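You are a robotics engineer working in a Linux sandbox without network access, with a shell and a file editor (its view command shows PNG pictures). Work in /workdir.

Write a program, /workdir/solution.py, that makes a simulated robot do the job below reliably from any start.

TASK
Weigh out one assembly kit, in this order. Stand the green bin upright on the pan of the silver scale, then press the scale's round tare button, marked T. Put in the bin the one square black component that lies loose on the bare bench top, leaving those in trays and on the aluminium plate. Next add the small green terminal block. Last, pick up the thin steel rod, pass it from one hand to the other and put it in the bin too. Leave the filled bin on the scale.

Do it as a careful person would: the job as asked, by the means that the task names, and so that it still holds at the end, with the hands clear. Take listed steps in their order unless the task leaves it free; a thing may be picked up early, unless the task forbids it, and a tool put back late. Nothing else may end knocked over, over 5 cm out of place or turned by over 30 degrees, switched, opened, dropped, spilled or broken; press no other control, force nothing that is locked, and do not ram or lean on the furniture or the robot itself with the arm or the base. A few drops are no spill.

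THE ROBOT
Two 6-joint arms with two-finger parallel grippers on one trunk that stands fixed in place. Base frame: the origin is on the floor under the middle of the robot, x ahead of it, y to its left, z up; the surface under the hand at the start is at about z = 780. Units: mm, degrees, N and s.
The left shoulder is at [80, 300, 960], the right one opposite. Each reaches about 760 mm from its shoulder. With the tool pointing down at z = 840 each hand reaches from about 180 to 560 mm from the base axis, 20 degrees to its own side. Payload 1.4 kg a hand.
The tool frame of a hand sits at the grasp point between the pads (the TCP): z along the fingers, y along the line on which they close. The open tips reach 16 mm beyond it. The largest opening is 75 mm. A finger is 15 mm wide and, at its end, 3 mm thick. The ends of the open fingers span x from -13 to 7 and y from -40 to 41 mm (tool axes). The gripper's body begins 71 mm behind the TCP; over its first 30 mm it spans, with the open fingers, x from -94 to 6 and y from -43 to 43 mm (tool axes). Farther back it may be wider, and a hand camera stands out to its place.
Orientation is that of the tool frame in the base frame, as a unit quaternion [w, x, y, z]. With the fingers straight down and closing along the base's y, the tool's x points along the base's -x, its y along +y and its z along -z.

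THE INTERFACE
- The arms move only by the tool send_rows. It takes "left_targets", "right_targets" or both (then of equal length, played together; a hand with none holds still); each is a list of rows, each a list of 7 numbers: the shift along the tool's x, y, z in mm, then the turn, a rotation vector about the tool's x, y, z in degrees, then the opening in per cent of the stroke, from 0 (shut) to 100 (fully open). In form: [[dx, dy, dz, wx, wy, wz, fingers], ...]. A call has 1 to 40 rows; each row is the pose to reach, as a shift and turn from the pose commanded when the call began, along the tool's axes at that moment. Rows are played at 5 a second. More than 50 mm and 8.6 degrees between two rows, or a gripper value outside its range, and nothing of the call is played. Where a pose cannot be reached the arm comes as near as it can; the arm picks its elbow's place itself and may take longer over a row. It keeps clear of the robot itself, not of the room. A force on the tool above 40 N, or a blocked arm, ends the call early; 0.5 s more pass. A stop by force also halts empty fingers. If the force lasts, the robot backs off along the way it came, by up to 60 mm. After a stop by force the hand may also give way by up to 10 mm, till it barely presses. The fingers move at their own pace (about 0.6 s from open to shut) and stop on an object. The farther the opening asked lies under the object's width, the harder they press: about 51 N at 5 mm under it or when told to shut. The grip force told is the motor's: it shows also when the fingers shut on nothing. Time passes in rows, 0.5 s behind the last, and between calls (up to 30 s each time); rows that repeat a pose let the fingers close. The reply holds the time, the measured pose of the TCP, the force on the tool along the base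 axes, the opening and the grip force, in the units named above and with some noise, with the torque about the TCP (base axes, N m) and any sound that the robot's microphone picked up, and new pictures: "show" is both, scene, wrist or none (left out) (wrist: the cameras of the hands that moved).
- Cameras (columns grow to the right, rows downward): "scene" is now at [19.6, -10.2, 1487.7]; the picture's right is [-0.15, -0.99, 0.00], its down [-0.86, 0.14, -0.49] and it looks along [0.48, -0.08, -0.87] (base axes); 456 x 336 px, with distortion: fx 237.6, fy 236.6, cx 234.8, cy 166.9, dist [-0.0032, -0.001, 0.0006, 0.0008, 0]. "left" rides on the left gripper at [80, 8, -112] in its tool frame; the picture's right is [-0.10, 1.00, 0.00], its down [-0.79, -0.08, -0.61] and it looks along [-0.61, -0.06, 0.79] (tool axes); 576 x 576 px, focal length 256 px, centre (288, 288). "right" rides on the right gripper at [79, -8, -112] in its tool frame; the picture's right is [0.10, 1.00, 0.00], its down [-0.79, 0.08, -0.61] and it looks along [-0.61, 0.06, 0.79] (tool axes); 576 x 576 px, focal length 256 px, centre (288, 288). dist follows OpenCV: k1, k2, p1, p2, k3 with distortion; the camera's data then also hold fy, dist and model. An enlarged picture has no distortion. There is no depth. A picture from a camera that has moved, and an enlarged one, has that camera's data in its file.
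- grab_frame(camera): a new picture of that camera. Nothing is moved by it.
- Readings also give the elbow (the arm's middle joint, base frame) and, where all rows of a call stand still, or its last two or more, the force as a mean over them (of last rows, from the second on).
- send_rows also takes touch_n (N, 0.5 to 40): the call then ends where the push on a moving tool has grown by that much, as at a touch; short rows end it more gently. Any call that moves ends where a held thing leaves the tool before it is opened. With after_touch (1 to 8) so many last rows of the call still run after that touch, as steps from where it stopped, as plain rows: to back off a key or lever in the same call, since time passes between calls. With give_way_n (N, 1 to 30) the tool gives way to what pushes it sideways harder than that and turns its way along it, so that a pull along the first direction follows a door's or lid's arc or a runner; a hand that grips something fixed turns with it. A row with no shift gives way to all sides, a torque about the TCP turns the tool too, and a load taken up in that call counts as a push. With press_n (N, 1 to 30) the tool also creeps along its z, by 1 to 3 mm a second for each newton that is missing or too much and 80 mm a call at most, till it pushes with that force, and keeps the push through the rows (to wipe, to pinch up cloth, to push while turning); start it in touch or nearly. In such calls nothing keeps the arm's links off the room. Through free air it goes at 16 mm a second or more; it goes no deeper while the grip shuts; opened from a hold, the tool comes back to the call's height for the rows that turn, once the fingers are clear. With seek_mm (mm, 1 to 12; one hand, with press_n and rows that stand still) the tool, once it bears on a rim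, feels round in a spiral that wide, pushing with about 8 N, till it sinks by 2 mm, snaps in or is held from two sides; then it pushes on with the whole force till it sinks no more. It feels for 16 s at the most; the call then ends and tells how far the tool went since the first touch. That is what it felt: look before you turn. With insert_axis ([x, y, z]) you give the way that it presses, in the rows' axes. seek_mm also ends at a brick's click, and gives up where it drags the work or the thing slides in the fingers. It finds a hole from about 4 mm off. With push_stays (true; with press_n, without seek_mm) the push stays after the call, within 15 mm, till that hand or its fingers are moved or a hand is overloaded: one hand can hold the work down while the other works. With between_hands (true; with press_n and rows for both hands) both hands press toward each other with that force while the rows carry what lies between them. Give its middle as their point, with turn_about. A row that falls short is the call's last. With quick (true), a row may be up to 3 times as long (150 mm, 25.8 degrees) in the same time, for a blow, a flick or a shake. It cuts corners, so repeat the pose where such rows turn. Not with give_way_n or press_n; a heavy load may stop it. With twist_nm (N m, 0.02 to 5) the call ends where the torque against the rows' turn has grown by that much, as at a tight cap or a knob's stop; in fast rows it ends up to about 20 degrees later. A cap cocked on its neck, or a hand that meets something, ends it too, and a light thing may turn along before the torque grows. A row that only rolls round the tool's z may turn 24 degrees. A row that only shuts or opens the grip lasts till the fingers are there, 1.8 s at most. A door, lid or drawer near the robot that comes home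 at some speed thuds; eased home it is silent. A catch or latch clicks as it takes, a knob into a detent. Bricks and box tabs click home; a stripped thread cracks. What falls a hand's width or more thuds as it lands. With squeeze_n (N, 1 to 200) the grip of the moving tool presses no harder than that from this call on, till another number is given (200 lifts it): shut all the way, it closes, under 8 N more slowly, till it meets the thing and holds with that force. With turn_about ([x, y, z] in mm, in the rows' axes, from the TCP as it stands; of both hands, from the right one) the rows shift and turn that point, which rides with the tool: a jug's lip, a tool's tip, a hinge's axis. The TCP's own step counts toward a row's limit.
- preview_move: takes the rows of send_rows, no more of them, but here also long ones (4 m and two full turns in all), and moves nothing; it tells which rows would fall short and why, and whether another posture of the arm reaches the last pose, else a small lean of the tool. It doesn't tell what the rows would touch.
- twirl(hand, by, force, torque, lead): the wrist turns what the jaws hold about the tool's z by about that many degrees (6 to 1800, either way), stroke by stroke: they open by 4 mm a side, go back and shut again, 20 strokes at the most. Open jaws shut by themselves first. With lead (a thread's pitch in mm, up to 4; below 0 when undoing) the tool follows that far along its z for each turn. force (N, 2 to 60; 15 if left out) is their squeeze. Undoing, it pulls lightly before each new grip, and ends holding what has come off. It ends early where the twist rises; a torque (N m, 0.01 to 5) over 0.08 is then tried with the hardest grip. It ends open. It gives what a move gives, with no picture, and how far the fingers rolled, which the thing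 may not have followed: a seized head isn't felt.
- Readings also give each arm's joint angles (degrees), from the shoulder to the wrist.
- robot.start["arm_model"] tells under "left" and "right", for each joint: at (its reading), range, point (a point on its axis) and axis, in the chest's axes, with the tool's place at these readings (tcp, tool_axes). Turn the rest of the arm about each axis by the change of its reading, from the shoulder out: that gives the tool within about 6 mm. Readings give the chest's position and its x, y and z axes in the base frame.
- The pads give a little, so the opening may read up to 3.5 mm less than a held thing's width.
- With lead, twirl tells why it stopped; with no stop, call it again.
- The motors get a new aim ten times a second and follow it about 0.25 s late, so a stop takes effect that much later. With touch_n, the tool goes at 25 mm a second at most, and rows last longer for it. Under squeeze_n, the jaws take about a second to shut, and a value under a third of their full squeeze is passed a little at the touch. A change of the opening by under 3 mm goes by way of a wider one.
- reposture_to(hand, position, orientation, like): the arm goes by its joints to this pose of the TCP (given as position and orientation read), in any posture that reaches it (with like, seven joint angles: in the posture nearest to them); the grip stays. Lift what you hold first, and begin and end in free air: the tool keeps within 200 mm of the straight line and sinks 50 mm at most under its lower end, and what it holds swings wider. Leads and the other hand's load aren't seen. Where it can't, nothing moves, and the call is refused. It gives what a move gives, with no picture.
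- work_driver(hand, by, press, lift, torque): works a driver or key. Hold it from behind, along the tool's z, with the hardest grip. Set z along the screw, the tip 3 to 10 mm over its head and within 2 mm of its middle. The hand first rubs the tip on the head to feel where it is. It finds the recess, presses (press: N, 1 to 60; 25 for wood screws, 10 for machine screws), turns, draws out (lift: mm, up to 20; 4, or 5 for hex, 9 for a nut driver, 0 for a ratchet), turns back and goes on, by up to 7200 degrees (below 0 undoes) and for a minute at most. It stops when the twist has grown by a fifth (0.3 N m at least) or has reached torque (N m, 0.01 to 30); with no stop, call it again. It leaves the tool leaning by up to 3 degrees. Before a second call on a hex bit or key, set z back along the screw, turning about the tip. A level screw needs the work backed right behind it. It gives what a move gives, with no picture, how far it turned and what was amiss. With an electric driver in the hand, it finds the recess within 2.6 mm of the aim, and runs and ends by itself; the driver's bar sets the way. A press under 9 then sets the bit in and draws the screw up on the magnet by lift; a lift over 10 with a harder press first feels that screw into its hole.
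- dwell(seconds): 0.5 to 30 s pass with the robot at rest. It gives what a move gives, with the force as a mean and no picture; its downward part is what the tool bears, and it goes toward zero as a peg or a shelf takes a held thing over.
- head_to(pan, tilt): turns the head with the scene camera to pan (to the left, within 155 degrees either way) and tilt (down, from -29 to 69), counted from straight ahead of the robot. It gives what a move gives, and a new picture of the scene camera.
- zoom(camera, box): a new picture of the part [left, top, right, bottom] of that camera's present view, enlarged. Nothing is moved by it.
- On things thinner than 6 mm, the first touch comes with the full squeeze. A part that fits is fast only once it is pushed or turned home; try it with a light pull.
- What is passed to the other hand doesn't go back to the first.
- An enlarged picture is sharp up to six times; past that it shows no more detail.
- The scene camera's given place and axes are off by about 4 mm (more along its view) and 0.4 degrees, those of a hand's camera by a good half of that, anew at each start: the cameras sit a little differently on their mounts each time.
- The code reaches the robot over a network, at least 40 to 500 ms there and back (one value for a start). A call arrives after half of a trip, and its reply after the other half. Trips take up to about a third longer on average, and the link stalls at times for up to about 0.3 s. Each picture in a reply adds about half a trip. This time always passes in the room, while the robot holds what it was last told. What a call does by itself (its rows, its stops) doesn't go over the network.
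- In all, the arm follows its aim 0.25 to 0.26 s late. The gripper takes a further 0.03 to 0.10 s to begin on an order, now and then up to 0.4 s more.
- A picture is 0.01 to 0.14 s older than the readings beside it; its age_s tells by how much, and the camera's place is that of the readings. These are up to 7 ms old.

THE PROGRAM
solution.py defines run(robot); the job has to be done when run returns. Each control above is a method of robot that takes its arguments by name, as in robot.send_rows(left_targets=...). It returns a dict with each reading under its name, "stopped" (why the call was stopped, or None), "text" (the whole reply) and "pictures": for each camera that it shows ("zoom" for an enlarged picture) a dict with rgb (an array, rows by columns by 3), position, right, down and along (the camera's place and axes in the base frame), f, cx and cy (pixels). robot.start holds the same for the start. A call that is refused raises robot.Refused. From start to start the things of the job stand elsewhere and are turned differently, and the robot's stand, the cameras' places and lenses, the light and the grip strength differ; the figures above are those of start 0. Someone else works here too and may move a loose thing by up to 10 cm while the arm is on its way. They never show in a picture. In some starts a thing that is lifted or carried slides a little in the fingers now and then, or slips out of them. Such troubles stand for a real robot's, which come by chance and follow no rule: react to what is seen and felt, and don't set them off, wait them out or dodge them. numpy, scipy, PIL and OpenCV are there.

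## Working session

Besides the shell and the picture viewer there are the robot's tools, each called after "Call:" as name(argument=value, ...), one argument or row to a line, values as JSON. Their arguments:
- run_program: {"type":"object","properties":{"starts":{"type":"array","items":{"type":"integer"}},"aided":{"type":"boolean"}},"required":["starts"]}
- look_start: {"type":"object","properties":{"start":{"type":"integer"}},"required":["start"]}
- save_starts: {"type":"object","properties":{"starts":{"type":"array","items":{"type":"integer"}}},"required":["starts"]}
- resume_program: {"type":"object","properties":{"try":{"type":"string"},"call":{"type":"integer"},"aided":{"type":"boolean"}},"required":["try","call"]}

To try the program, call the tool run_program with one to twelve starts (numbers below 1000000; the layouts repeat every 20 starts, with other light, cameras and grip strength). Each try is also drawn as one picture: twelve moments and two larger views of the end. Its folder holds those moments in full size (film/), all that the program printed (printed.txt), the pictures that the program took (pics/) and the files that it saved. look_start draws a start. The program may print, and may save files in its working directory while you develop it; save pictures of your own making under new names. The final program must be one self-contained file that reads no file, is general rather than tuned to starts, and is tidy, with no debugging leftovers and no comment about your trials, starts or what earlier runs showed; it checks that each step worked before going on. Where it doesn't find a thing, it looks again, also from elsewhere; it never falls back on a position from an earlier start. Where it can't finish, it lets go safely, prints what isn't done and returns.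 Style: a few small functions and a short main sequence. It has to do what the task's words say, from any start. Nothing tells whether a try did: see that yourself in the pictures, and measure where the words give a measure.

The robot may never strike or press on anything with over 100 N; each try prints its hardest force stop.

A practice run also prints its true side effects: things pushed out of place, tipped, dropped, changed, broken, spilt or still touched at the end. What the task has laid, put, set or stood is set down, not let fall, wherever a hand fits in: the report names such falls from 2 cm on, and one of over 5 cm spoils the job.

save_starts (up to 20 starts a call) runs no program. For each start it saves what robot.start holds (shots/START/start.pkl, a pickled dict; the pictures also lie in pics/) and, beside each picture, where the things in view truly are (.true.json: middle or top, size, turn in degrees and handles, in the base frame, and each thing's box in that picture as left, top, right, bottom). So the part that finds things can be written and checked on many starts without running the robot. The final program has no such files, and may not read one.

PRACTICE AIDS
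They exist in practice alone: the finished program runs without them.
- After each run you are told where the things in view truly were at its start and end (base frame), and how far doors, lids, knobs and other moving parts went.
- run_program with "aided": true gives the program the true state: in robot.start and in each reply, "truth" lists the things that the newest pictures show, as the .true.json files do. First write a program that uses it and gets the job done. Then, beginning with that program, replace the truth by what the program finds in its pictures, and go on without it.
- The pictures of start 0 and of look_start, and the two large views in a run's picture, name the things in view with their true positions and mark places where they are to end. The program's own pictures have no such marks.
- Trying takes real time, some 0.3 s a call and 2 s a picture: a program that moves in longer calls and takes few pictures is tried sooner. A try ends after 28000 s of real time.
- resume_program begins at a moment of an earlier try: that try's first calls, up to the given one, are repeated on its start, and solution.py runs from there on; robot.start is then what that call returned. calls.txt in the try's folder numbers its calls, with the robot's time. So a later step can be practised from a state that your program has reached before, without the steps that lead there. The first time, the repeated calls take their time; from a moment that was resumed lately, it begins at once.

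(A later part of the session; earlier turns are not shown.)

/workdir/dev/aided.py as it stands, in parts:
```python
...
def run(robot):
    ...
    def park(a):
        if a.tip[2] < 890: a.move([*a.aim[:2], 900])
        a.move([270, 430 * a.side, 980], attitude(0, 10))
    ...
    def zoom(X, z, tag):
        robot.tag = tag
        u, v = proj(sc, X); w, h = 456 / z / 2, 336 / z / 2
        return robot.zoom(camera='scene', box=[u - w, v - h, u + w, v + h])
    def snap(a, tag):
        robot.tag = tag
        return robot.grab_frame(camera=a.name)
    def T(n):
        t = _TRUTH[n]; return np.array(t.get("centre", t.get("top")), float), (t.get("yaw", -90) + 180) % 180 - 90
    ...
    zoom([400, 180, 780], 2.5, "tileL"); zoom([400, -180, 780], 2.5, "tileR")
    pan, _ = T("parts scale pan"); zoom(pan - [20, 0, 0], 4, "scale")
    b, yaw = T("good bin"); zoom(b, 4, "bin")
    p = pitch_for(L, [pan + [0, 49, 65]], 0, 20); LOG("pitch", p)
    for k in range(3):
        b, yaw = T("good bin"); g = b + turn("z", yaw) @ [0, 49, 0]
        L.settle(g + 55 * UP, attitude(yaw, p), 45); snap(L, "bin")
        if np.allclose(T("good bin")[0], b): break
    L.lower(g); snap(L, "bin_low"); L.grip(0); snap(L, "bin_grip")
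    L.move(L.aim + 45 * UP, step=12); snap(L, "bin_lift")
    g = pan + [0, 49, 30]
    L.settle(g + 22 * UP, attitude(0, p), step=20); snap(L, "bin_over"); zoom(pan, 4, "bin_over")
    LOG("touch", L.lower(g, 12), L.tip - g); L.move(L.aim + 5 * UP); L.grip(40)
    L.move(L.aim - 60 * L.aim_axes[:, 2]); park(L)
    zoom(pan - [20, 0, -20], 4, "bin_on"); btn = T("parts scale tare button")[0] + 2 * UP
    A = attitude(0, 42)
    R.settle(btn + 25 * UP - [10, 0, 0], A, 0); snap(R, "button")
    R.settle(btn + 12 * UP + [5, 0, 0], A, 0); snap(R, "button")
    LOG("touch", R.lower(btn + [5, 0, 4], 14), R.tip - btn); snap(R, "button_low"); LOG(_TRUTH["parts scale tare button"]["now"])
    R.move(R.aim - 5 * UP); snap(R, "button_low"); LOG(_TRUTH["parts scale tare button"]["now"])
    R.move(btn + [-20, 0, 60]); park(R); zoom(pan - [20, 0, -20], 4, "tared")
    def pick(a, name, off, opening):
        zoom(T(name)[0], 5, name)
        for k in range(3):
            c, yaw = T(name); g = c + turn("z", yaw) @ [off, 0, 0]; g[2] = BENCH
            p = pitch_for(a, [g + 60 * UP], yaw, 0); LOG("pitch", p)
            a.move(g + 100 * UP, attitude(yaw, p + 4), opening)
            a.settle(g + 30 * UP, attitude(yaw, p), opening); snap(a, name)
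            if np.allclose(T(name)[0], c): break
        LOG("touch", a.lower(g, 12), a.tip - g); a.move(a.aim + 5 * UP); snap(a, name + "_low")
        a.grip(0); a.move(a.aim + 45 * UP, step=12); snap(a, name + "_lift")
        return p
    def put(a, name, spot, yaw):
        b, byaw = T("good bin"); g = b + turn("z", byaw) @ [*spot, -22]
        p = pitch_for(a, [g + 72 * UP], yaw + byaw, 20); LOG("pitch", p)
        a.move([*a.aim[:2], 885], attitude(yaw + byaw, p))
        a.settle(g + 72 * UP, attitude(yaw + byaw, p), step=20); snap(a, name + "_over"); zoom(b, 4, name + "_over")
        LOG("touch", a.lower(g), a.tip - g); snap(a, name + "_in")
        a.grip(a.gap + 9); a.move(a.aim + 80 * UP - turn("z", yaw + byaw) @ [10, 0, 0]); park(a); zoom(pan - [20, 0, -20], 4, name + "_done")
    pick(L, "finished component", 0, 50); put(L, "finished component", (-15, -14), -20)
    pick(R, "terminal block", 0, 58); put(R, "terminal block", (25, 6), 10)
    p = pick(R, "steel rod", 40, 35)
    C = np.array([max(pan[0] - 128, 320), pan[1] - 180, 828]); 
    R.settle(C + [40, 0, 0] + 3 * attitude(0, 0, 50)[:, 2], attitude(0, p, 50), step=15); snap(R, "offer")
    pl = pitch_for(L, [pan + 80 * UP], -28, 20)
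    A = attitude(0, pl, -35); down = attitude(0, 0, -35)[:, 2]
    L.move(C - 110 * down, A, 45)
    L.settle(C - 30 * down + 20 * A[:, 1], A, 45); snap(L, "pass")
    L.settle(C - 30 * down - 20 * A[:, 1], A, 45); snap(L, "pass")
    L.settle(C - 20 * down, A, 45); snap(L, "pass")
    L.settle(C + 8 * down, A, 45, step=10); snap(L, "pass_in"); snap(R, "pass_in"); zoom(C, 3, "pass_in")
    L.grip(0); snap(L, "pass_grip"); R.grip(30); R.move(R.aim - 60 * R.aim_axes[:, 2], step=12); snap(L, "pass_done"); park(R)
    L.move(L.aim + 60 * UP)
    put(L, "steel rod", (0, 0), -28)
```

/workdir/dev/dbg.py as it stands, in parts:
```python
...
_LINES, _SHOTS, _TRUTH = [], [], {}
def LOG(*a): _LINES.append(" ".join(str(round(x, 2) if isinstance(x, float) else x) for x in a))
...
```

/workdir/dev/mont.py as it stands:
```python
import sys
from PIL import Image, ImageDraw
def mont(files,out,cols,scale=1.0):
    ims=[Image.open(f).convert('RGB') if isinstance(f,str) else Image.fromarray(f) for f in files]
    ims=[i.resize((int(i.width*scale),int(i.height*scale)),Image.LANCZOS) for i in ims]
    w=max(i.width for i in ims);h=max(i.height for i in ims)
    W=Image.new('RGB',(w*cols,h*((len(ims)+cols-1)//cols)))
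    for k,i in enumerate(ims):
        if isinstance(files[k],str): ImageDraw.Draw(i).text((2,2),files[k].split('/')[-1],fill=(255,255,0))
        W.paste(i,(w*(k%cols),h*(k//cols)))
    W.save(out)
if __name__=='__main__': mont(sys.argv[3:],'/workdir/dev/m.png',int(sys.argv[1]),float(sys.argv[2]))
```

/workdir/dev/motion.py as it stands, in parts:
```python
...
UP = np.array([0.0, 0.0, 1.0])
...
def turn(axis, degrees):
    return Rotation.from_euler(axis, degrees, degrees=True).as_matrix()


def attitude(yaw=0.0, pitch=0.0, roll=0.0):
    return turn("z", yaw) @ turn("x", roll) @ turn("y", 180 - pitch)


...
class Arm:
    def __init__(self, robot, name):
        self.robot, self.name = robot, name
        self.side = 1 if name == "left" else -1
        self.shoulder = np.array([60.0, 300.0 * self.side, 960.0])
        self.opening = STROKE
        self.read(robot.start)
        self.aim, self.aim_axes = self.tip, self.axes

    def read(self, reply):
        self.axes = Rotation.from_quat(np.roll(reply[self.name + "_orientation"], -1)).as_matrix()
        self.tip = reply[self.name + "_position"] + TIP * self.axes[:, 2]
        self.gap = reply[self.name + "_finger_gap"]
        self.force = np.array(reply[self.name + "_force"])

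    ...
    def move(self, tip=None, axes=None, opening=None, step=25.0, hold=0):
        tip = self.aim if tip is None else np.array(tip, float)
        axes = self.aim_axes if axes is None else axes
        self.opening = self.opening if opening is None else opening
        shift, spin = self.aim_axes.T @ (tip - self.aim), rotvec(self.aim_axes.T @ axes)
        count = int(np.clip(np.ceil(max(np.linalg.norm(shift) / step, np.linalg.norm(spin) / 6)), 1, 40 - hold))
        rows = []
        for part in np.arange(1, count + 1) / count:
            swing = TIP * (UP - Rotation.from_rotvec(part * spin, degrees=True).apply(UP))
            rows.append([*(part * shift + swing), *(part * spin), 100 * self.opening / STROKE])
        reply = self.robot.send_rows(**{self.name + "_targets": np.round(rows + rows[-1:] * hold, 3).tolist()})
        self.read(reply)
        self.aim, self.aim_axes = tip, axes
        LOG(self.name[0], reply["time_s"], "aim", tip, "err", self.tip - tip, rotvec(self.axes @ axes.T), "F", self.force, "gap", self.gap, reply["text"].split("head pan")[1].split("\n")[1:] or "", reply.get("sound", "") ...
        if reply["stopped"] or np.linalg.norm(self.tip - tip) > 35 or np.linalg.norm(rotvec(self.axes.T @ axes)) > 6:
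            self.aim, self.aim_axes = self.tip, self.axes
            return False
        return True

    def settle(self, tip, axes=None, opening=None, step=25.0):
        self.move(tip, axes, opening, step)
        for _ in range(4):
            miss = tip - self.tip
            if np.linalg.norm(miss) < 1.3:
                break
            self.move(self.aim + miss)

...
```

```bash
cd /workdir; cat > dev/lg.sh <<'E'
#!/bin/bash
# condensed log: moves only when they carry a message
grep -v -E '^[lr] [0-9.]+ aim .* gap [0-9.-]+ *$' $1/log.txt | awk '/TRUE/{k=$2 $3; if(k==pk){last=$0; next} if(last)print last; last=""; pk=k; print; next} {if(last)print last; last=""; pk=""; print}' | cut -c1-${2:-220}
E
chmod +x dev/lg.sh; dev/lg.sh runs/005_start7 | tr -s ' ' | paste -sd'|' ; cat > dev/sh.py <<'E'
import sys,pickle,cv2,glob,numpy as np
sys.path.insert(0,'/workdir/dev')
from mont import mont
def load(d):
    S=pickle.load(open(d+'/shots.pkl','rb'))
    for i,s in enumerate(S): s['i']=i; s['run']=d.split('/')[-1]
    return S
def pic(s): return {**s['pic'],'rgb':cv2.imdecode(s['pic']['rgb'],1)}
def label(im,t):
    im=im.copy(); cv2.putText(im,t,(3,14),0,0.5,(255,255,0),1,cv2.LINE_AA); return im
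if __name__=='__main__':
    S=load(glob.glob('/workdir/runs/%03d_*'%int(sys.argv[1]))[0])
    ims=[]
    for i in sys.argv[2:]:
        s=S[int(i)]; im=pic(s)['rgb'][:430]; im=cv2.resize(im,(456,int(im.shape[0]*456/im.shape[1])),interpolation=cv2.INTER_AREA)
        ims.append(label(im,f"{i} {s['tag']} {s['cam']}"))
    mont(ims,'/workdir/dev/m.png',min(4,len(ims)))
E
```

```text
 PIC 0 call 3 overview scene| PIC 1 call 4 tileL scene| PIC 2 call 5 tileR scene| PIC 3 call 6 scale scene| PIC 4 call 7 bin scene|pitch 28| PIC 5 call 13 bin left| PIC 6 call 20 bin_low left| TRUE good bin [502.0, 152.0, 810.0] -88.0 0| PIC 7 call 22 bin_grip left| TRUE good bin [492.0, 154.0, 836.0] -88.0 3| PIC 8 call 24 bin_lift left| TRUE good bin [540.0, -40.0, 846.0] -88.0 2| TRUE good bin [542.0, -42.0, 845.0] -88.0 2| PIC 9 call 27 bin_over left| PIC 10 call 28 bin_over scene| TRUE good bin [543.0, -43.0, 839.0] -88.0 2| TRUE good bin [547.0, -46.0, 829.0] -88.0 1|touch True [ 3.8 -2.7 4.1]| PIC 11 call 40 bin_on scene| PIC 12 call 45 button right| PIC 13 call 49 button right|r 50.3 aim [ 440.1 -105.4 806. ] err [2.2 2.2 5.6] [ 0.2 -0.7 -0.2] F [1.7 1.8 2.5] gap 0.0 ['heard: click'] |touch True [8. 1.7 8.8]| PIC 14 call 54 button_low right|2.0| PIC 15 call 56 button_low right|2.0| TRUE parts scale tare button [434.0, -105.0, 799.0] None None| PIC 16 call 60 tared scene| PIC 17 call 61 finished component scene|pitch 0| TRUE finished component [333.0, 123.0, 783.0] -85.0 0| TRUE finished component [300.0, 139.0, 783.0] -83.0 0| PIC 18 call 68 finished component left|pitch 0| PIC 19 call 72 finished component left|touch True [-0.1 -0.2 -0.4]| PIC 20 call 81 finished component_low left| TRUE finished component [299.0, 142.0, 783.0] -79.0 0| TRUE finished component [293.0, 145.0, 818.0] -79.0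 2| PIC 21 call 84 finished component_lift left|pitch 34| TRUE finished component [293.0, 145.0, 883.0] -103.0 33| TRUE finished component [528.0, -52.0, 871.0] -104.0 33| PIC 22 call 91 finished component_over left| PIC 23 call 92 finished component_over scene| TRUE finished component [529.0, -52.0, 851.0] -104.0 33| TRUE finished component [528.0, -52.0, 812.0] -104.0 33|touch True [ 0.9 -0.7 10.3]| PIC 24 call 98 finished component_in left| TRUE finished component [530.0, -53.0, 805.0] -106.0 0| PIC 25 call 103 finished component_done scene| PIC 26 call 104 terminal block scene|pitch 14| PIC 27 call 111 terminal block right|touch True [ 0.3 -0.1 3.3]| PIC 28 call 119 terminal block_low right| TRUE terminal block [570.0, -213.0, 787.0] -90.0 0| TRUE terminal block [565.0, -214.0, 814.0] -90.0 2| PIC 29 call 122 terminal block_lift right|pitch 30| TRUE terminal block [565.0, -212.0, 877.0] -77.0 14| TRUE terminal block [571.0, -46.0, 875.0] -77.0 15| PIC 30 call 127 terminal block_over right| PIC 31 call 128 terminal block_over scene| TRUE terminal block [571.0, -46.0, 850.0] -77.0 15| TRUE terminal block [573.0, -45.0, 810.0] -77.0 16|touch True [2. 0.6 6.3]| PIC 32 call 136 terminal block_in right| TRUE good bin [549.0, -50.0, 828.0] -84.0 0| TRUE finished component [533.0, -59.0, 805.0] -105.0 0| TRUE terminal block [575.0, -46.0, 809.0] -71.0 0| PIC 33 call 141 terminal block_done scene| PIC 34 call 142 steel rod scene|pitch 0| PIC 35 call 146 steel rod right|touch True [ 1. 0.1 -1.1]| PIC 36 call 156 steel rod_low right| TRUE steel rod [410.0, -222.0, 783.0] -91.0 4| TRUE steel rod [404.0, -223.0, 812.0] -91.0 4| PIC 37 call 159 steel rod_lift right| TRUE steel rod [413.0, -229.0, 832.0] -92.0 46| PIC 38 call 161 offer right| PIC 39 call 165 pass left| PIC 40 call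 168 pass left| PIC 41 call 174 pass left| PIC 42 call 180 pass_in left| PIC 43 call 181 pass_in right| PIC 44 call 182 pass_in scene| PIC 45 call 184 pass_grip left| TRUE steel rod [410.0, -222.0, 825.0] -93.0 48| PIC 46 call 187 pass_done left| TRUE steel rod [407.0, -215.0, 865.0] -94.0 50|pitch 34| TRUE steel rod [413.0, -220.0, 894.0] -101.0 71| TRUE good bin [573.0, -17.0, 828.0] -92.0 0| TRUE finished component [554.0, -25.0, 805.0] -113.0 0| TRUE terminal block [598.0, -18.0, 809.0] -79.0 0| TRUE steel rod [547.0, -43.0, 885.0] -133.0 87| TRUE steel rod [545.0, -41.0, 871.0] -153.0 87| PIC 47 call 197 steel rod_over left| PIC 48 call 198 steel rod_over scene| TRUE steel rod [553.0, -47.0, 861.0] -113.0 86|touch True [ 6.3 -5.1 42.7]| PIC 49 call 201 steel rod_in left| TRUE steel rod [554.0, -44.0, 861.0] -110.0 45| PIC 50 call 205 steel rod_done scene
```

```bash
cd /workdir; python3 dev/sh.py 5 5 7 9 11 13 14 16 22 25 30 33 39 41 44 45 46 47 48 49 50 && grep -A22 "PIC 46" runs/005_start7/log.txt | tr -s ' ' | cut -c1-150; grep -A3 "PIC 7 " runs/005_start7/log.txt | tr -s ' '; grep -B8 -A3 "PIC 14 " runs/005_start7/log.txt | tr -s ' '
```

```text
 PIC 46 call 187 pass_done left
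r 185.8 aim [ 450. -273.7 900. ] err [-1.8 2.6 -6.8] [ 0.7 1.2 -0.1] F [ 1.7 -0.3 -1.6] gap 29.6 
r 188.5 aim [ 270. -430. 980.] err [-0.1 1. -0.8] [ 0.4 0.5 -0.1] F [ 3.4 -1.3 1.7] gap 29.6 
 TRUE steel rod [407.0, -215.0, 865.0] -94.0 50
l 189.7 aim [ 410.9 -232.5 874.4] err [ -5.3 1.2 -12.3] [ 0.6 0.9 -0.6] F [ 1.1 -1.5 -3. ] gap 4.5 
pitch 34
 TRUE steel rod [413.0, -220.0, 894.0] -101.0 71
l 191.3 aim [ 410.9 -232.5 885. ] err [-1.1 0.4 2.1] [-15.2 3.8 9. ] F [-2.7 4.3 -0.1] gap 4.6 
 TRUE good bin [573.0, -17.0, 828.0] -92.0 0
 TRUE finished component [554.0, -25.0, 805.0] -113.0 0
 TRUE terminal block [598.0, -18.0, 809.0] -79.0 0
 TRUE steel rod [547.0, -43.0, 885.0] -133.0 87
l 194.3 aim [549. -50. 878.] err [-1. 1. -4.4] [ 0.9 0.2 -0. ] F [-4.2 2.9 -1.1] gap 4.6 
 TRUE steel rod [551.0, -46.0, 896.0] -120.0 86
l 195.1 aim [550. -51. 882.4] err [1.8 0.6 1.7] [ 0.5 -0.5 -0. ] F [-12.1 9.9 -2.4] gap 4.6 
 TRUE steel rod [547.0, -43.0, 877.0] -145.0 87
l 195.9 aim [547.2 -50.6 876.3] err [ 0.9 2.7 -10. ] [ 1.3 0.6 -0.1] F [12.3 -9.7 1.4] gap 4.6 
 TRUE steel rod [551.0, -46.0, 903.0] -117.0 86
l 196.6 aim [548.1 -52.7 888. ] err [2.8 0.4 2.8] [ 0.3 -0.7 -0.2] F [-5.5 5.4 -2. ] gap 4.6 
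 TRUE steel rod [545.0, -41.0, 871.0] -153.0 87
l 197.4 aim [546.2 -50.4 875.2] err [ -1. 2.6 -14.2] [ 1.7 1.1 -0.1] F [12.3 -9.6 1.1] gap 4.6 
 PIC 47 call 197 steel rod_over left
 PIC 48 call 198 steel rod_over scene
 PIC 7 call 22 bin_grip left
 TRUE good bin [492.0, 154.0, 836.0] -88.0 3
l 21.8 aim [498.1 201.3 850. ] err [ -7.4 -0.5 -11.8] [-0.2 1.8 -0.2] F [-0.5 -1.2 -2.4] gap 2.3 
 PIC 8 call 24 bin_lift left
r 47.8 aim [ 442.6 -104.2 813. ] err [-2.8 -0.6 1. ] [-0.2 -0.2 -0.2] F [-4. -1.7 1.9] gap 0.0 
r 48.6 aim [ 441.8 -104.4 812. ] err [-2.1 -0.1 1.4] [-0.2 -0.1 -0.1] F [-3. -1.5 1.6] gap 0.0 
 PIC 13 call 49 button right
r 49.5 aim [ 441.3 -104.7 809. ] err [-0.6 0.8 3.2] [-0.2 -0.3 -0.2] F [-1.2 0.3 1.9] gap 0.0 
r 50.3 aim [ 440.1 -105.4 806. ] err [2.2 2.2 5.6] [ 0.2 -0.7 -0.2] F [1.7 1.8 2.5] gap 0.0 ['heard: click'] 
r 51.1 aim [ 437.8 -106.6 803. ] err [4.2 3.4 7.1] [ 0.4 -1.1 -0.1] F [0.5 0.6 2.9] gap 0.0 
r 51.9 aim [ 435.7 -107.9 800. ] err [6.3 4.6 9.8] [ 0.6 -1.4 -0.2] F [0.3 2.1 5.1] gap 0.0 
touch True [8. 1.7 8.8]
 PIC 14 call 54 button_low right
2.0
r 52.8 aim [ 435.7 -107.9 795. ] err [ 6.2 4.6 14.3] [ 0.6 -1.7 -0.2] F [-2.8 0.6 9.6] gap 0.0 
 PIC 15 call 56 button_low right
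```

View /workdir/dev/m.png

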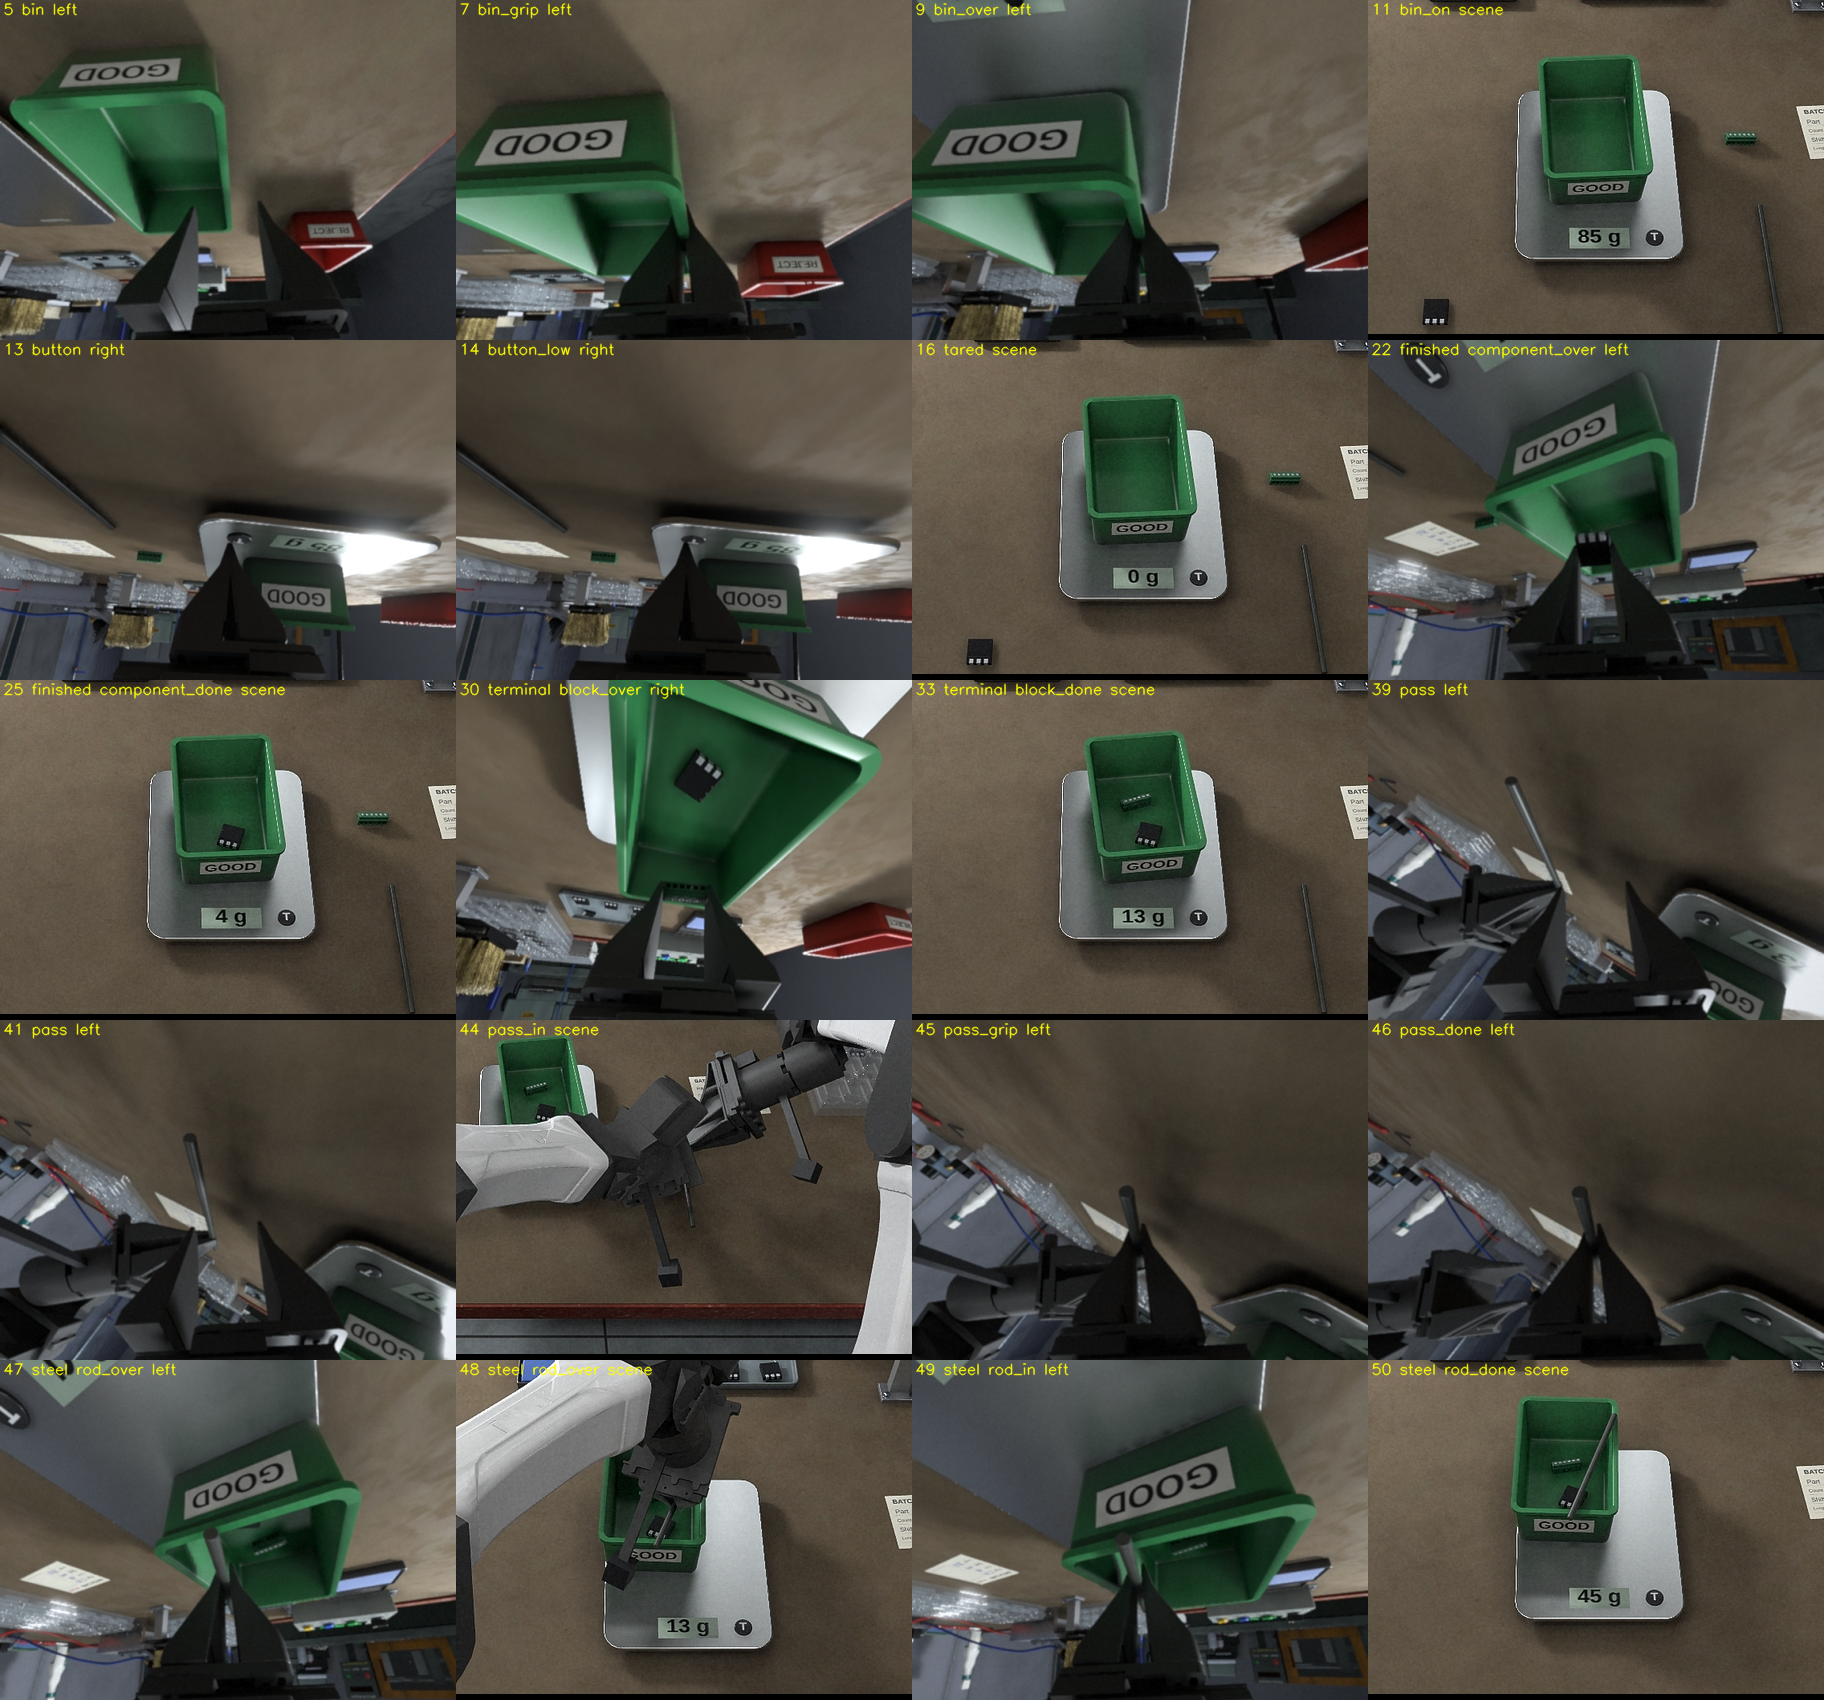

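```bash
cd /workdir; python3 - <<'E'
s=open('dev/motion.py').read()
i=s.index("    def settle"); 
s=s[:i]+'''    def nudge(self, tip, step=10.0):
        wanted = self.wanted
        done = self.move(self.aim + tip - self.tip, wanted @ self.axes.T @ self.aim_axes, step=step)
        self.wanted = wanted
        return done

    def settle(self, tip, axes=None, opening=None, step=30.0):
        self.move(tip, axes, opening, step)
        for _ in range(2):
            if np.linalg.norm(tip - self.tip) > 2:
                self.nudge(tip)

    def lower(self, tip, beyond=0.0):
        stalled = 0
        for _ in range(20):
            height = self.tip[2] - tip[2]
            if height + beyond < 1.5:
                break
            drop = min(height + beyond, max(0.6 * (height - 4), 4))
            self.nudge(tip + (height - drop) * UP)
            stalled = stalled + drop if height - (self.tip[2] - tip[2]) < 0.3 * drop else 0
            if stalled >= 7:
                return True
        return False

    def grip(self, opening):
        wanted = self.wanted
        self.move(axes=self.aim_axes, opening=opening, hold=2)
        self.wanted = wanted
'''
s=s.replace("        axes = self.aim_axes if axes is None else axes\n","        self.wanted = axes = self.wanted if axes is None else axes\n")
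s=s.replace("        self.aim, self.aim_axes = self.tip, self.axes\n\n    def read","        self.aim, self.aim_axes, self.wanted = self.tip, self.axes, self.axes\n\n    def read")
open('dev/motion.py','w').write(s)
s=open('dev/aided.py').read()
s=s.replace('''snap(L, "bin_low"); L.grip(0); snap(L, "bin_grip")''','L.grip(0)').replace('; snap(L, "bin_lift")','').replace('; zoom(pan, 4, "bin_over")','')
i=s.index("    A = attitude(0, 42)"); j=s.index("    R.move(btn + [-20")
s=s[:i]+'''    A = attitude(90, 10, -15)
    R.move(btn + [-10, 0, 80], A, 0)
    R.settle(btn + 22 * UP, A, 0); snap(R, "button")
    LOG("touch", R.lower(btn + [0, 0, 2], 14), R.tip - btn); LOG(_TRUTH["parts scale tare button"]["now"])
'''+s[j:]
s=s.replace('; snap(a, name + "_lift")','').replace('; zoom(b, 4, name + "_over")','; name == "steel rod" and rodzoom("rod_over")').replace('; snap(a, name + "_in")','').replace('; snap(R, "offer")','')
s=s.replace('''        a.move([*a.aim[:2], 885], attitude(yaw + byaw, p))
''','''        a.settle(np.array([*a.aim[:2], 895]))
        a.move(g + 85 * UP - turn("z", yaw + byaw) @ [10, 0, 0], attitude(yaw + byaw, p))
''')
i=s.index("    L.settle(C - 30 * down + 20"); j=s.index('    put(L, "steel rod"')
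s=s[:i]+'''    L.settle(C - 18 * down, A, 45); snap(L, "pass"); rodzoom("rod_pass")
    L.settle(C + 8 * down, A, 45, step=10); rodzoom("rod_in"); snap(R, "pass_in")
    L.grip(0); R.grip(30); R.move(R.aim - 60 * R.aim_axes[:, 2], step=12); rodzoom("rod_held"); park(R)
'''+s[j:]
s=s.replace("    def T(n):",'''    def rodzoom(tag):
        robot.tag = tag
        return robot.zoom(camera="left", box=[198, 90, 378, 270])
    def T(n):''').replace("< 503","< 500")
open('dev/aided.py','w').write(s)
E
cat dev/motion.py dev/aided.py dev/dbg.py > solution.py; fc-list 2>/dev/null | head; python3 -c "
from PIL import ImageFont; print(ImageFont.load_default(30).getname())"
```

```text
('Aileron', 'Regular')
```

Call:
run_program(
  starts=[5,16,10,3,1,6],
  aided=true,
)

```text
start 5: the program ran to its end; ended at 180 s after 165 calls; force stops 0; side effects: none; picture: runs/006_start5/film.png
truly, at the start (base frame, mm): good bin middle [350.0, 100.0, 810.0], turned -90.0 degrees; parts scale pan top [388.0, -100.0, 798.0], turned -90.0 degrees; parts scale tare button middle [284.0, -155.0, 799.0], slid to -0.0 (shut 0.0, open 2.0); finished component middle [210.0, 60.0, 783.0], turned -90.0 degrees; terminal block middle [420.0, -260.0, 787.0], turned -90.0 degrees; steel rod middle [260.0, -270.0, 783.0], turned -90.0 degrees; parts scale middle [370.0, -100.0, 789.0], turned -90.0 degrees; batch card middle [435.0, -385.0, 780.0], turned -87.0 degrees; reject bin middle [560.0, 290.0, 810.0], turned -90.0 degrees; first near bristle tips middle [664.0, -356.0, 927.0], slid to -0.0 (shut 0.0, open 28.0); first left bristle tips middle [683.0, -331.0, 928.0], slid to -0.0 (shut 0.0, open 28.0); first near bristle tuft middle [664.0, -356.0, 895.0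], turned to 0.0 degrees (shut 0.0, open 50.0); first left bristle tuft middle [683.0, -331.0, 896.0], turned to 0.0 degrees (shut 0.0, open 50.0); raw component middle [668.0, -217.0, 787.0], turned -83.0 degrees; second left bristle tips middle [717.0, -335.0, 928.0], slid to -0.0 (shut 0.0, open 28.0); raw component middle [668.0, -165.0, 787.0], turned -89.0 degrees
truly, at the end (base frame, mm): good bin middle [391.0, -95.0, 828.0], turned -91.0 degrees; parts scale pan top [388.0, -100.0, 798.0], turned -90.0 degrees; parts scale tare button middle [284.0, -155.0, 799.0], slid to -0.0 (shut 0.0, open 2.0); finished component middle [369.0, -105.0, 805.0], turned -123.0 degrees; terminal block middle [415.0, -93.0, 809.0], turned -78.0 degrees; steel rod middle [390.0, -88.0, 815.0], turned -91.0 degrees; batch card middle [435.0, -385.0, 780.0], turned -87.0 degrees; finished component middle [558.0, -525.0, 807.0], turned -89.0 degrees; finished component middle [515.0, -591.0, 790.0], turned -89.0 degrees; upper front blister tray middle [536.0, -591.0, 805.0], turned -90.0 degrees; reject bin middle [560.0, 290.0, 810.0], turned -90.0 degrees; blister tray middle [536.0, -591.0, 788.0], turned -90.0 degrees; finished component middle [558.0, -591.0, 807.0], turned -88.0 degrees; finished component middle [601.0, -525.0, 807.0], turned -90.0 degrees; parts scale middle [370.0, -100.0, 789.0], turned -90.0 degrees; finished component middle [601.0, -558.0, 807.0], turned -89.0 degrees
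truly, parts that move: parts scale tare button slides from 0 (shut) to 2 (open) mm: -0 at the start, -0 to 2 on the way, -0 at the end; first near bristle tips slides from 0 (shut) to 28 (open) mm: -0 at the start, -0 to -0 on the way, -0 at the end; first left bristle tips slides from 0 (shut) to 28 (open) mm: -0 at the start, -0 to -0 on the way, -0 at the end; first near bristle tuft turns from 0 (shut) to 50 (open) degrees: 0 at the start, 0 to 0 on the way, 0 at the end; first left bristle tuft turns from 0 (shut) to 50 (open) degrees: 0 at the start, 0 to 0 on the way, 0 at the end; second left bristle tips slides from 0 (shut) to 28 (open) mm: -0 at the start, -0 to -0 on the way, -0 at the end; second near bristle tips slides from 0 (shut) to 28 (open) mm: -0 at the start, -0 to -0 on the way, -0 at the end; second near bristle tuft turns from 0 (shut) to 50 (open) degrees: -0 at the start, -0 to -0 on the way, -0 at the end

start 16: the program ran to its end; ended at 218 s after 173 calls; force stops 0; side effects: none; picture: runs/006_start16/film.png
truly, at the start (base frame, mm): good bin middle [500.0, 300.0, 810.0], turned -90.0 degrees; parts scale pan top [538.0, 100.0, 798.0], turned -90.0 degrees; parts scale tare button middle [434.0, 45.0, 799.0], slid to -0.0 (shut 0.0, open 2.0); finished component middle [360.0, 260.0, 783.0], turned -90.0 degrees; terminal block middle [570.0, -60.0, 787.0], turned -90.0 degrees; steel rod middle [410.0, -70.0, 783.0], turned -90.0 degrees; batch card middle [585.0, -185.0, 780.0], turned -87.0 degrees; finished component middle [665.0, -391.0, 790.0], turned -89.0 degrees; upper front blister tray middle [687.0, -391.0, 805.0], turned -90.0 degrees; blister tray middle [687.0, -391.0, 788.0], turned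 -90.0 degrees; finished component middle [708.0, -325.0, 807.0], turned -89.0 degrees; finished component middle [708.0, -391.0, 807.0], turned -88.0 degrees; hex key middle [575.0, -590.0, 782.0], turned -75.0 degrees; finished component middle [751.0, -325.0, 807.0], turned -90.0 degrees; finished component middle [751.0, -358.0, 807.0], turned -89.0 degrees; parts scale middle [520.0, 100.0, 789.0], turned -90.0 degrees
truly, at the end (base frame, mm): good bin middle [543.0, 101.0, 828.0], turned -89.0 degrees; parts scale pan top [538.0, 100.0, 798.0], turned -90.0 degrees; parts scale tare button middle [434.0, 45.0, 799.0], slid to -0.0 (shut 0.0, open 2.0); finished component middle [521.0, 94.0, 805.0], turned -109.0 degrees; terminal block middle [568.0, 112.0, 809.0], turned -77.0 degrees; steel rod middle [545.0, 103.0, 805.0], turned -119.0 degrees; hex key middle [575.0, -590.0, 782.0], turned -75.0 degrees
truly, parts that move: parts scale tare button slides from 0 (shut) to 2 (open) mm: -0 at the start, -0 to 2 on the way, -0 at the end; first near bristle tuft turns from 0 (shut) to 50 (open) degrees: 0 at the start, 0 to 0 on the way, 0 at the end; first near bristle tips slides from 0 (shut) to 28 (open) mm: -0 at the start, -0 to -0 on the way, -0 at the end; first left bristle tuft turns from 0 (shut) to 50 (open) degrees: 0 at the start, 0 to 0 on the way, 0 at the end; first left bristle tips slides from 0 (shut) to 28 (open) mm: -0 at the start, -0 to -0 on the way, -0 at the end; second near bristle tuft turns from 0 (shut) to 50 (open) degrees: -0 at the start, -0 to -0 on the way, -0 at the end; second near bristle tips slides from 0 (shut) to 28 (open) mm: -0 at the start, -0 to -0 on the way, -0 at the end

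start 10: the program ran to its end; ended at 202 s after 161 calls; force stops 0; side effects: none; picture: runs/006_start10/film.png
truly, at the start (base frame, mm): good bin middle [450.0, 100.0, 810.0], turned -90.0 degrees; parts scale pan top [488.0, -100.0, 798.0], turned -90.0 degrees; parts scale tare button middle [384.0, -155.0, 799.0], slid to -0.0 (shut 0.0, open 2.0); finished component middle [310.0, 60.0, 783.0], turned -90.0 degrees; terminal block middle [520.0, -260.0, 787.0], turned -90.0 degrees; steel rod middle [360.0, -270.0, 783.0], turned -90.0 degrees; parts scale middle [470.0, -100.0, 789.0], turned -90.0 degrees; batch card middle [535.0, -385.0, 780.0], turned -87.0 degrees; reject bin middle [660.0, 290.0, 810.0], turned -90.0 degrees
truly, at the end (base frame, mm): good bin middle [489.0, -94.0, 828.0], turned -90.0 degrees; parts scale pan top [488.0, -100.0, 798.0], turned -90.0 degrees; parts scale tare button middle [384.0, -155.0, 799.0], slid to -0.0 (shut 0.0, open 2.0); finished component middle [471.0, -107.0, 805.0], turned -116.0 degrees; terminal block middle [511.0, -93.0, 809.0], turned -73.0 degrees; steel rod middle [483.0, -90.0, 815.0], turned 47.0 degrees; batch card middle [535.0, -385.0, 780.0], turned -87.0 degrees; finished component middle [615.0, -591.0, 790.0], turned -89.0 degrees; parts scale middle [470.0, -100.0, 789.0], turned -90.0 degrees; finished component middle [658.0, -525.0, 807.0], turned -89.0 degrees; upper front blister tray middle [636.0, -591.0, 805.0], turned -90.0 degrees
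truly, parts that move: parts scale tare button slides from 0 (shut) to 2 (open) mm: -0 at the start, -0 to 2 on the way, -0 at the end; first near bristle tuft turns from 0 (shut) to 50 (open) degrees: 0 at the start, 0 to 0 on the way, 0 at the end; first near bristle tips slides from 0 (shut) to 28 (open) mm: -0 at the start, -0 to -0 on the way, -0 at the end; first left bristle tuft turns from 0 (shut) to 50 (open) degrees: 0 at the start, 0 to 0 on the way, 0 at the end; first left bristle tips slides from 0 (shut) to 28 (open) mm: -0 at the start, -0 to -0 on the way, -0 at the end; second near bristle tuft turns from 0 (shut) to 50 (open) degrees: -0 at the start, -0 to -0 on the way, -0 at the end; second near bristle tips slides from 0 (shut) to 28 (open) mm: -0 at the start, -0 to -0 on the way, -0 at the end

start 3: the program ran to its end; ended at 204 s after 163 calls; force stops 0; side effects: steel rod was let fall 5 cm into its place; picture: runs/006_start3/film.png
truly, at the start (base frame, mm): good bin middle [450.0, 250.0, 810.0], turned -90.0 degrees; parts scale pan top [488.0, 50.0, 798.0], turned -90.0 degrees; parts scale tare button middle [384.0, -5.0, 799.0], slid to -0.0 (shut 0.0, open 2.0); finished component middle [310.0, 210.0, 783.0], turned -90.0 degrees; terminal block middle [520.0, -110.0, 787.0], turned -90.0 degrees; steel rod middle [360.0, -120.0, 783.0], turned -90.0 degrees; batch card middle [535.0, -235.0, 780.0], turned -87.0 degrees; finished component middle [658.0, -375.0, 807.0], turned -89.0 degrees; upper front blister tray middle [637.0, -441.0, 805.0], turned -90.0 degrees; blister tray middle [637.0, -441.0, 788.0], turned -90.0 degrees; finished component middle [701.0, -375.0, 807.0], turned -90.0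 degrees; finished component middle [701.0, -408.0, 807.0], turned -89.0 degrees; finished component middle [744.0, -374.0, 807.0], turned -90.0 degrees; parts scale middle [470.0, 50.0, 789.0], turned -90.0 degrees; finished component middle [744.0, -407.0, 807.0], turned -89.0 degrees; second near bristle tuft middle [764.0, -238.0, 895.0], turned to -0.0 degrees (shut 0.0, open 50.0)
truly, at the end (base frame, mm): good bin middle [497.0, 61.0, 828.0], turned -87.0 degrees; parts scale pan top [488.0, 50.0, 798.0], turned -90.0 degrees; parts scale tare button middle [384.0, -5.0, 799.0], slid to -0.0 (shut 0.0, open 2.0); finished component middle [472.0, 48.0, 805.0], turned -120.0 degrees; terminal block middle [518.0, 69.0, 809.0], turned -76.0 degrees; steel rod middle [365.0, -136.0, 783.0], turned -92.0 degrees; hex key middle [525.0, -640.0, 782.0], turned -75.0 degrees; batch card middle [535.0, -235.0, 780.0], turned -87.0 degrees; finished component middle [615.0, -441.0, 790.0], turned -89.0 degrees; upper front blister tray middle [637.0, -441.0, 805.0], turned -90.0 degrees; blister tray middle [637.0, -441.0, 788.0], turned -90.0 degrees; finished component middle [658.0, -441.0, 807.0], turned -88.0 degrees; reject bin middle [660.0, 440.0, 810.0], turned -90.0 degrees; finished component middle [658.0, -375.0, 807.0], turned -89.0 degrees
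truly, parts that move: parts scale tare button slides from 0 (shut) to 2 (open) mm: -0 at the start, -0 to -0 on the way, -0 at the end; second near bristle tuft turns from 0 (shut) to 50 (open) degrees: -0 at the start, -0 to -0 on the way, -0 at the end; second near bristle tips slides from 0 (shut) to 28 (open) mm: -0 at the start, -0 to -0 on the way, -0 at the end; first near bristle tuft turns from 0 (shut) to 50 (open) degrees: 0 at the start, 0 to 0 on the way, 0 at the end; first left bristle tuft turns from 0 (shut) to 50 (open) degrees: 0 at the start, 0 to 0 on the way, 0 at the end; first near bristle tips slides from 0 (shut) to 28 (open) mm: -0 at the start, -0 to -0 on the way, -0 at the end; first left bristle tips slides from 0 (shut) to 28 (open) mm: -0 at the start, -0 to -0 on the way, -0 at the end

start 1: the program ran to its end; ended at 191 s after 166 calls; force stops 0; side effects: none; picture: runs/006_start1/film.png
truly, at the start (base frame, mm): good bin middle [400.0, 150.0, 810.0], turned -90.0 degrees; parts scale pan top [438.0, -50.0, 798.0], turned -90.0 degrees; parts scale tare button middle [334.0, -105.0, 799.0], slid to -0.0 (shut 0.0, open 2.0); finished component middle [260.0, 110.0, 783.0], turned -90.0 degrees; terminal block middle [470.0, -210.0, 787.0], turned -90.0 degrees; steel rod middle [310.0, -220.0, 783.0], turned -90.0 degrees; parts scale middle [420.0, -50.0, 789.0], turned -90.0 degrees; batch card middle [485.0, -335.0, 780.0], turned -87.0 degrees; reject bin middle [610.0, 340.0, 810.0], turned -90.0 degrees
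truly, at the end (base frame, mm): good bin middle [438.0, -49.0, 828.0], turned -93.0 degrees; parts scale pan top [438.0, -50.0, 798.0], turned -90.0 degrees; parts scale tare button middle [334.0, -105.0, 799.0], slid to -0.0 (shut 0.0, open 2.0); finished component middle [418.0, -66.0, 805.0], turned -128.0 degrees; terminal block middle [467.0, -50.0, 809.0], turned -84.0 degrees; steel rod middle [445.0, -50.0, 816.0], turned -94.0 degrees; batch card middle [485.0, -335.0, 780.0], turned -87.0 degrees; finished component middle [565.0, -541.0, 790.0], turned -89.0 degrees; upper front blister tray middle [586.0, -541.0, 805.0], turned -90.0 degrees; finished component middle [608.0, -475.0, 807.0], turned -89.0 degrees; blister tray middle [586.0, -541.0, 788.0], turned -90.0 degrees; reject bin middle [610.0, 340.0, 810.0], turned -90.0 degrees; finished component middle [608.0, -541.0, 807.0], turned -88.0 degrees; finished component middle [651.0, -475.0, 807.0], turned -90.0 degrees; finished component middle [651.0, -508.0, 807.0], turned -89.0 degrees; hex key middle [475.0, -740.0, 782.0], turned -75.0 degrees
truly, parts that move: parts scale tare button slides from 0 (shut) to 2 (open) mm: -0 at the start, -0 to 2 on the way, -0 at the end; first near bristle tuft turns from 0 (shut) to 50 (open) degrees: 0 at the start, 0 to 0 on the way, 0 at the end; first near bristle tips slides from 0 (shut) to 28 (open) mm: -0 at the start, -0 to -0 on the way, -0 at the end; first left bristle tuft turns from 0 (shut) to 50 (open) degrees: 0 at the start, 0 to 0 on the way, 0 at the end; first left bristle tips slides from 0 (shut) to 28 (open) mm: -0 at the start, -0 to -0 on the way, -0 at the end; second near bristle tuft turns from 0 (shut) to 50 (open) degrees: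 -0 at the start, -0 to -0 on the way, -0 at the end; second near bristle tips slides from 0 (shut) to 28 (open) mm: -0 at the start, -0 to -0 on the way, -0 at the end

start 6: the program ran to its end; ended at 179 s after 164 calls; force stops 0; side effects: none; picture: runs/006_start6/film.png
truly, at the start (base frame, mm): good bin middle [450.0, 200.0, 810.0], turned -90.0 degrees; parts scale pan top [488.0, 0.0, 798.0], turned -90.0 degrees; parts scale tare button middle [384.0, -55.0, 799.0], slid to -0.0 (shut 0.0, open 2.0); finished component middle [310.0, 160.0, 783.0], turned -90.0 degrees; terminal block middle [520.0, -160.0, 787.0], turned -90.0 degrees; steel rod middle [360.0, -170.0, 783.0], turned -90.0 degrees; parts scale middle [470.0, 0.0, 789.0], turned -90.0 degrees; batch card middle [535.0, -285.0, 780.0], turned -87.0 degrees
truly, at the end (base frame, mm): good bin middle [487.0, -9.0, 828.0], turned -89.0 degrees; parts scale pan top [488.0, 0.0, 798.0], turned -90.0 degrees; parts scale tare button middle [384.0, -55.0, 799.0], slid to -0.0 (shut 0.0, open 2.0); finished component middle [471.0, -18.0, 805.0], turned -110.0 degrees; terminal block middle [512.0, -6.0, 809.0], turned -77.0 degrees; steel rod middle [488.0, -15.0, 811.0], turned 170.0 degrees; batch card middle [535.0, -285.0, 780.0], turned -87.0 degrees; finished component middle [615.0, -491.0, 790.0], turned -89.0 degrees; upper front blister tray middle [636.0, -491.0, 805.0], turned -90.0 degrees; hex key middle [525.0, -690.0, 782.0], turned -75.0 degrees; blister tray middle [636.0, -491.0, 788.0], turned -90.0 degrees; finished component middle [658.0, -425.0, 807.0], turned -89.0 degrees; finished component middle [658.0, -491.0, 807.0], turned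 -88.0 degrees; reject bin middle [660.0, 390.0, 810.0], turned -90.0 degrees
truly, parts that move: parts scale tare button slides from 0 (shut) to 2 (open) mm: -0 at the start, -0 to 2 on the way, -0 at the end; bench power switch turns from 0 (shut) to 90 (open) degrees: 90 at the start, 90 to 90 on the way, 90 at the end; first near bristle tuft turns from 0 (shut) to 50 (open) degrees: 0 at the start, 0 to 0 on the way, 0 at the end; first near bristle tips slides from 0 (shut) to 28 (open) mm: -0 at the start, -0 to -0 on the way, -0 at the end; first left bristle tuft turns from 0 (shut) to 50 (open) degrees: 0 at the start, 0 to 0 on the way, 0 at the end; first left bristle tips slides from 0 (shut) to 28 (open) mm: -0 at the start, -0 to -0 on the way, -0 at the end; second near bristle tuft turns from 0 (shut) to 50 (open) degrees: -0 at the start, -0 to -0 on the way, -0 at the end; second near bristle tips slides from 0 (shut) to 28 (open) mm: -0 at the start, -0 to -0 on the way, -0 at the end
```

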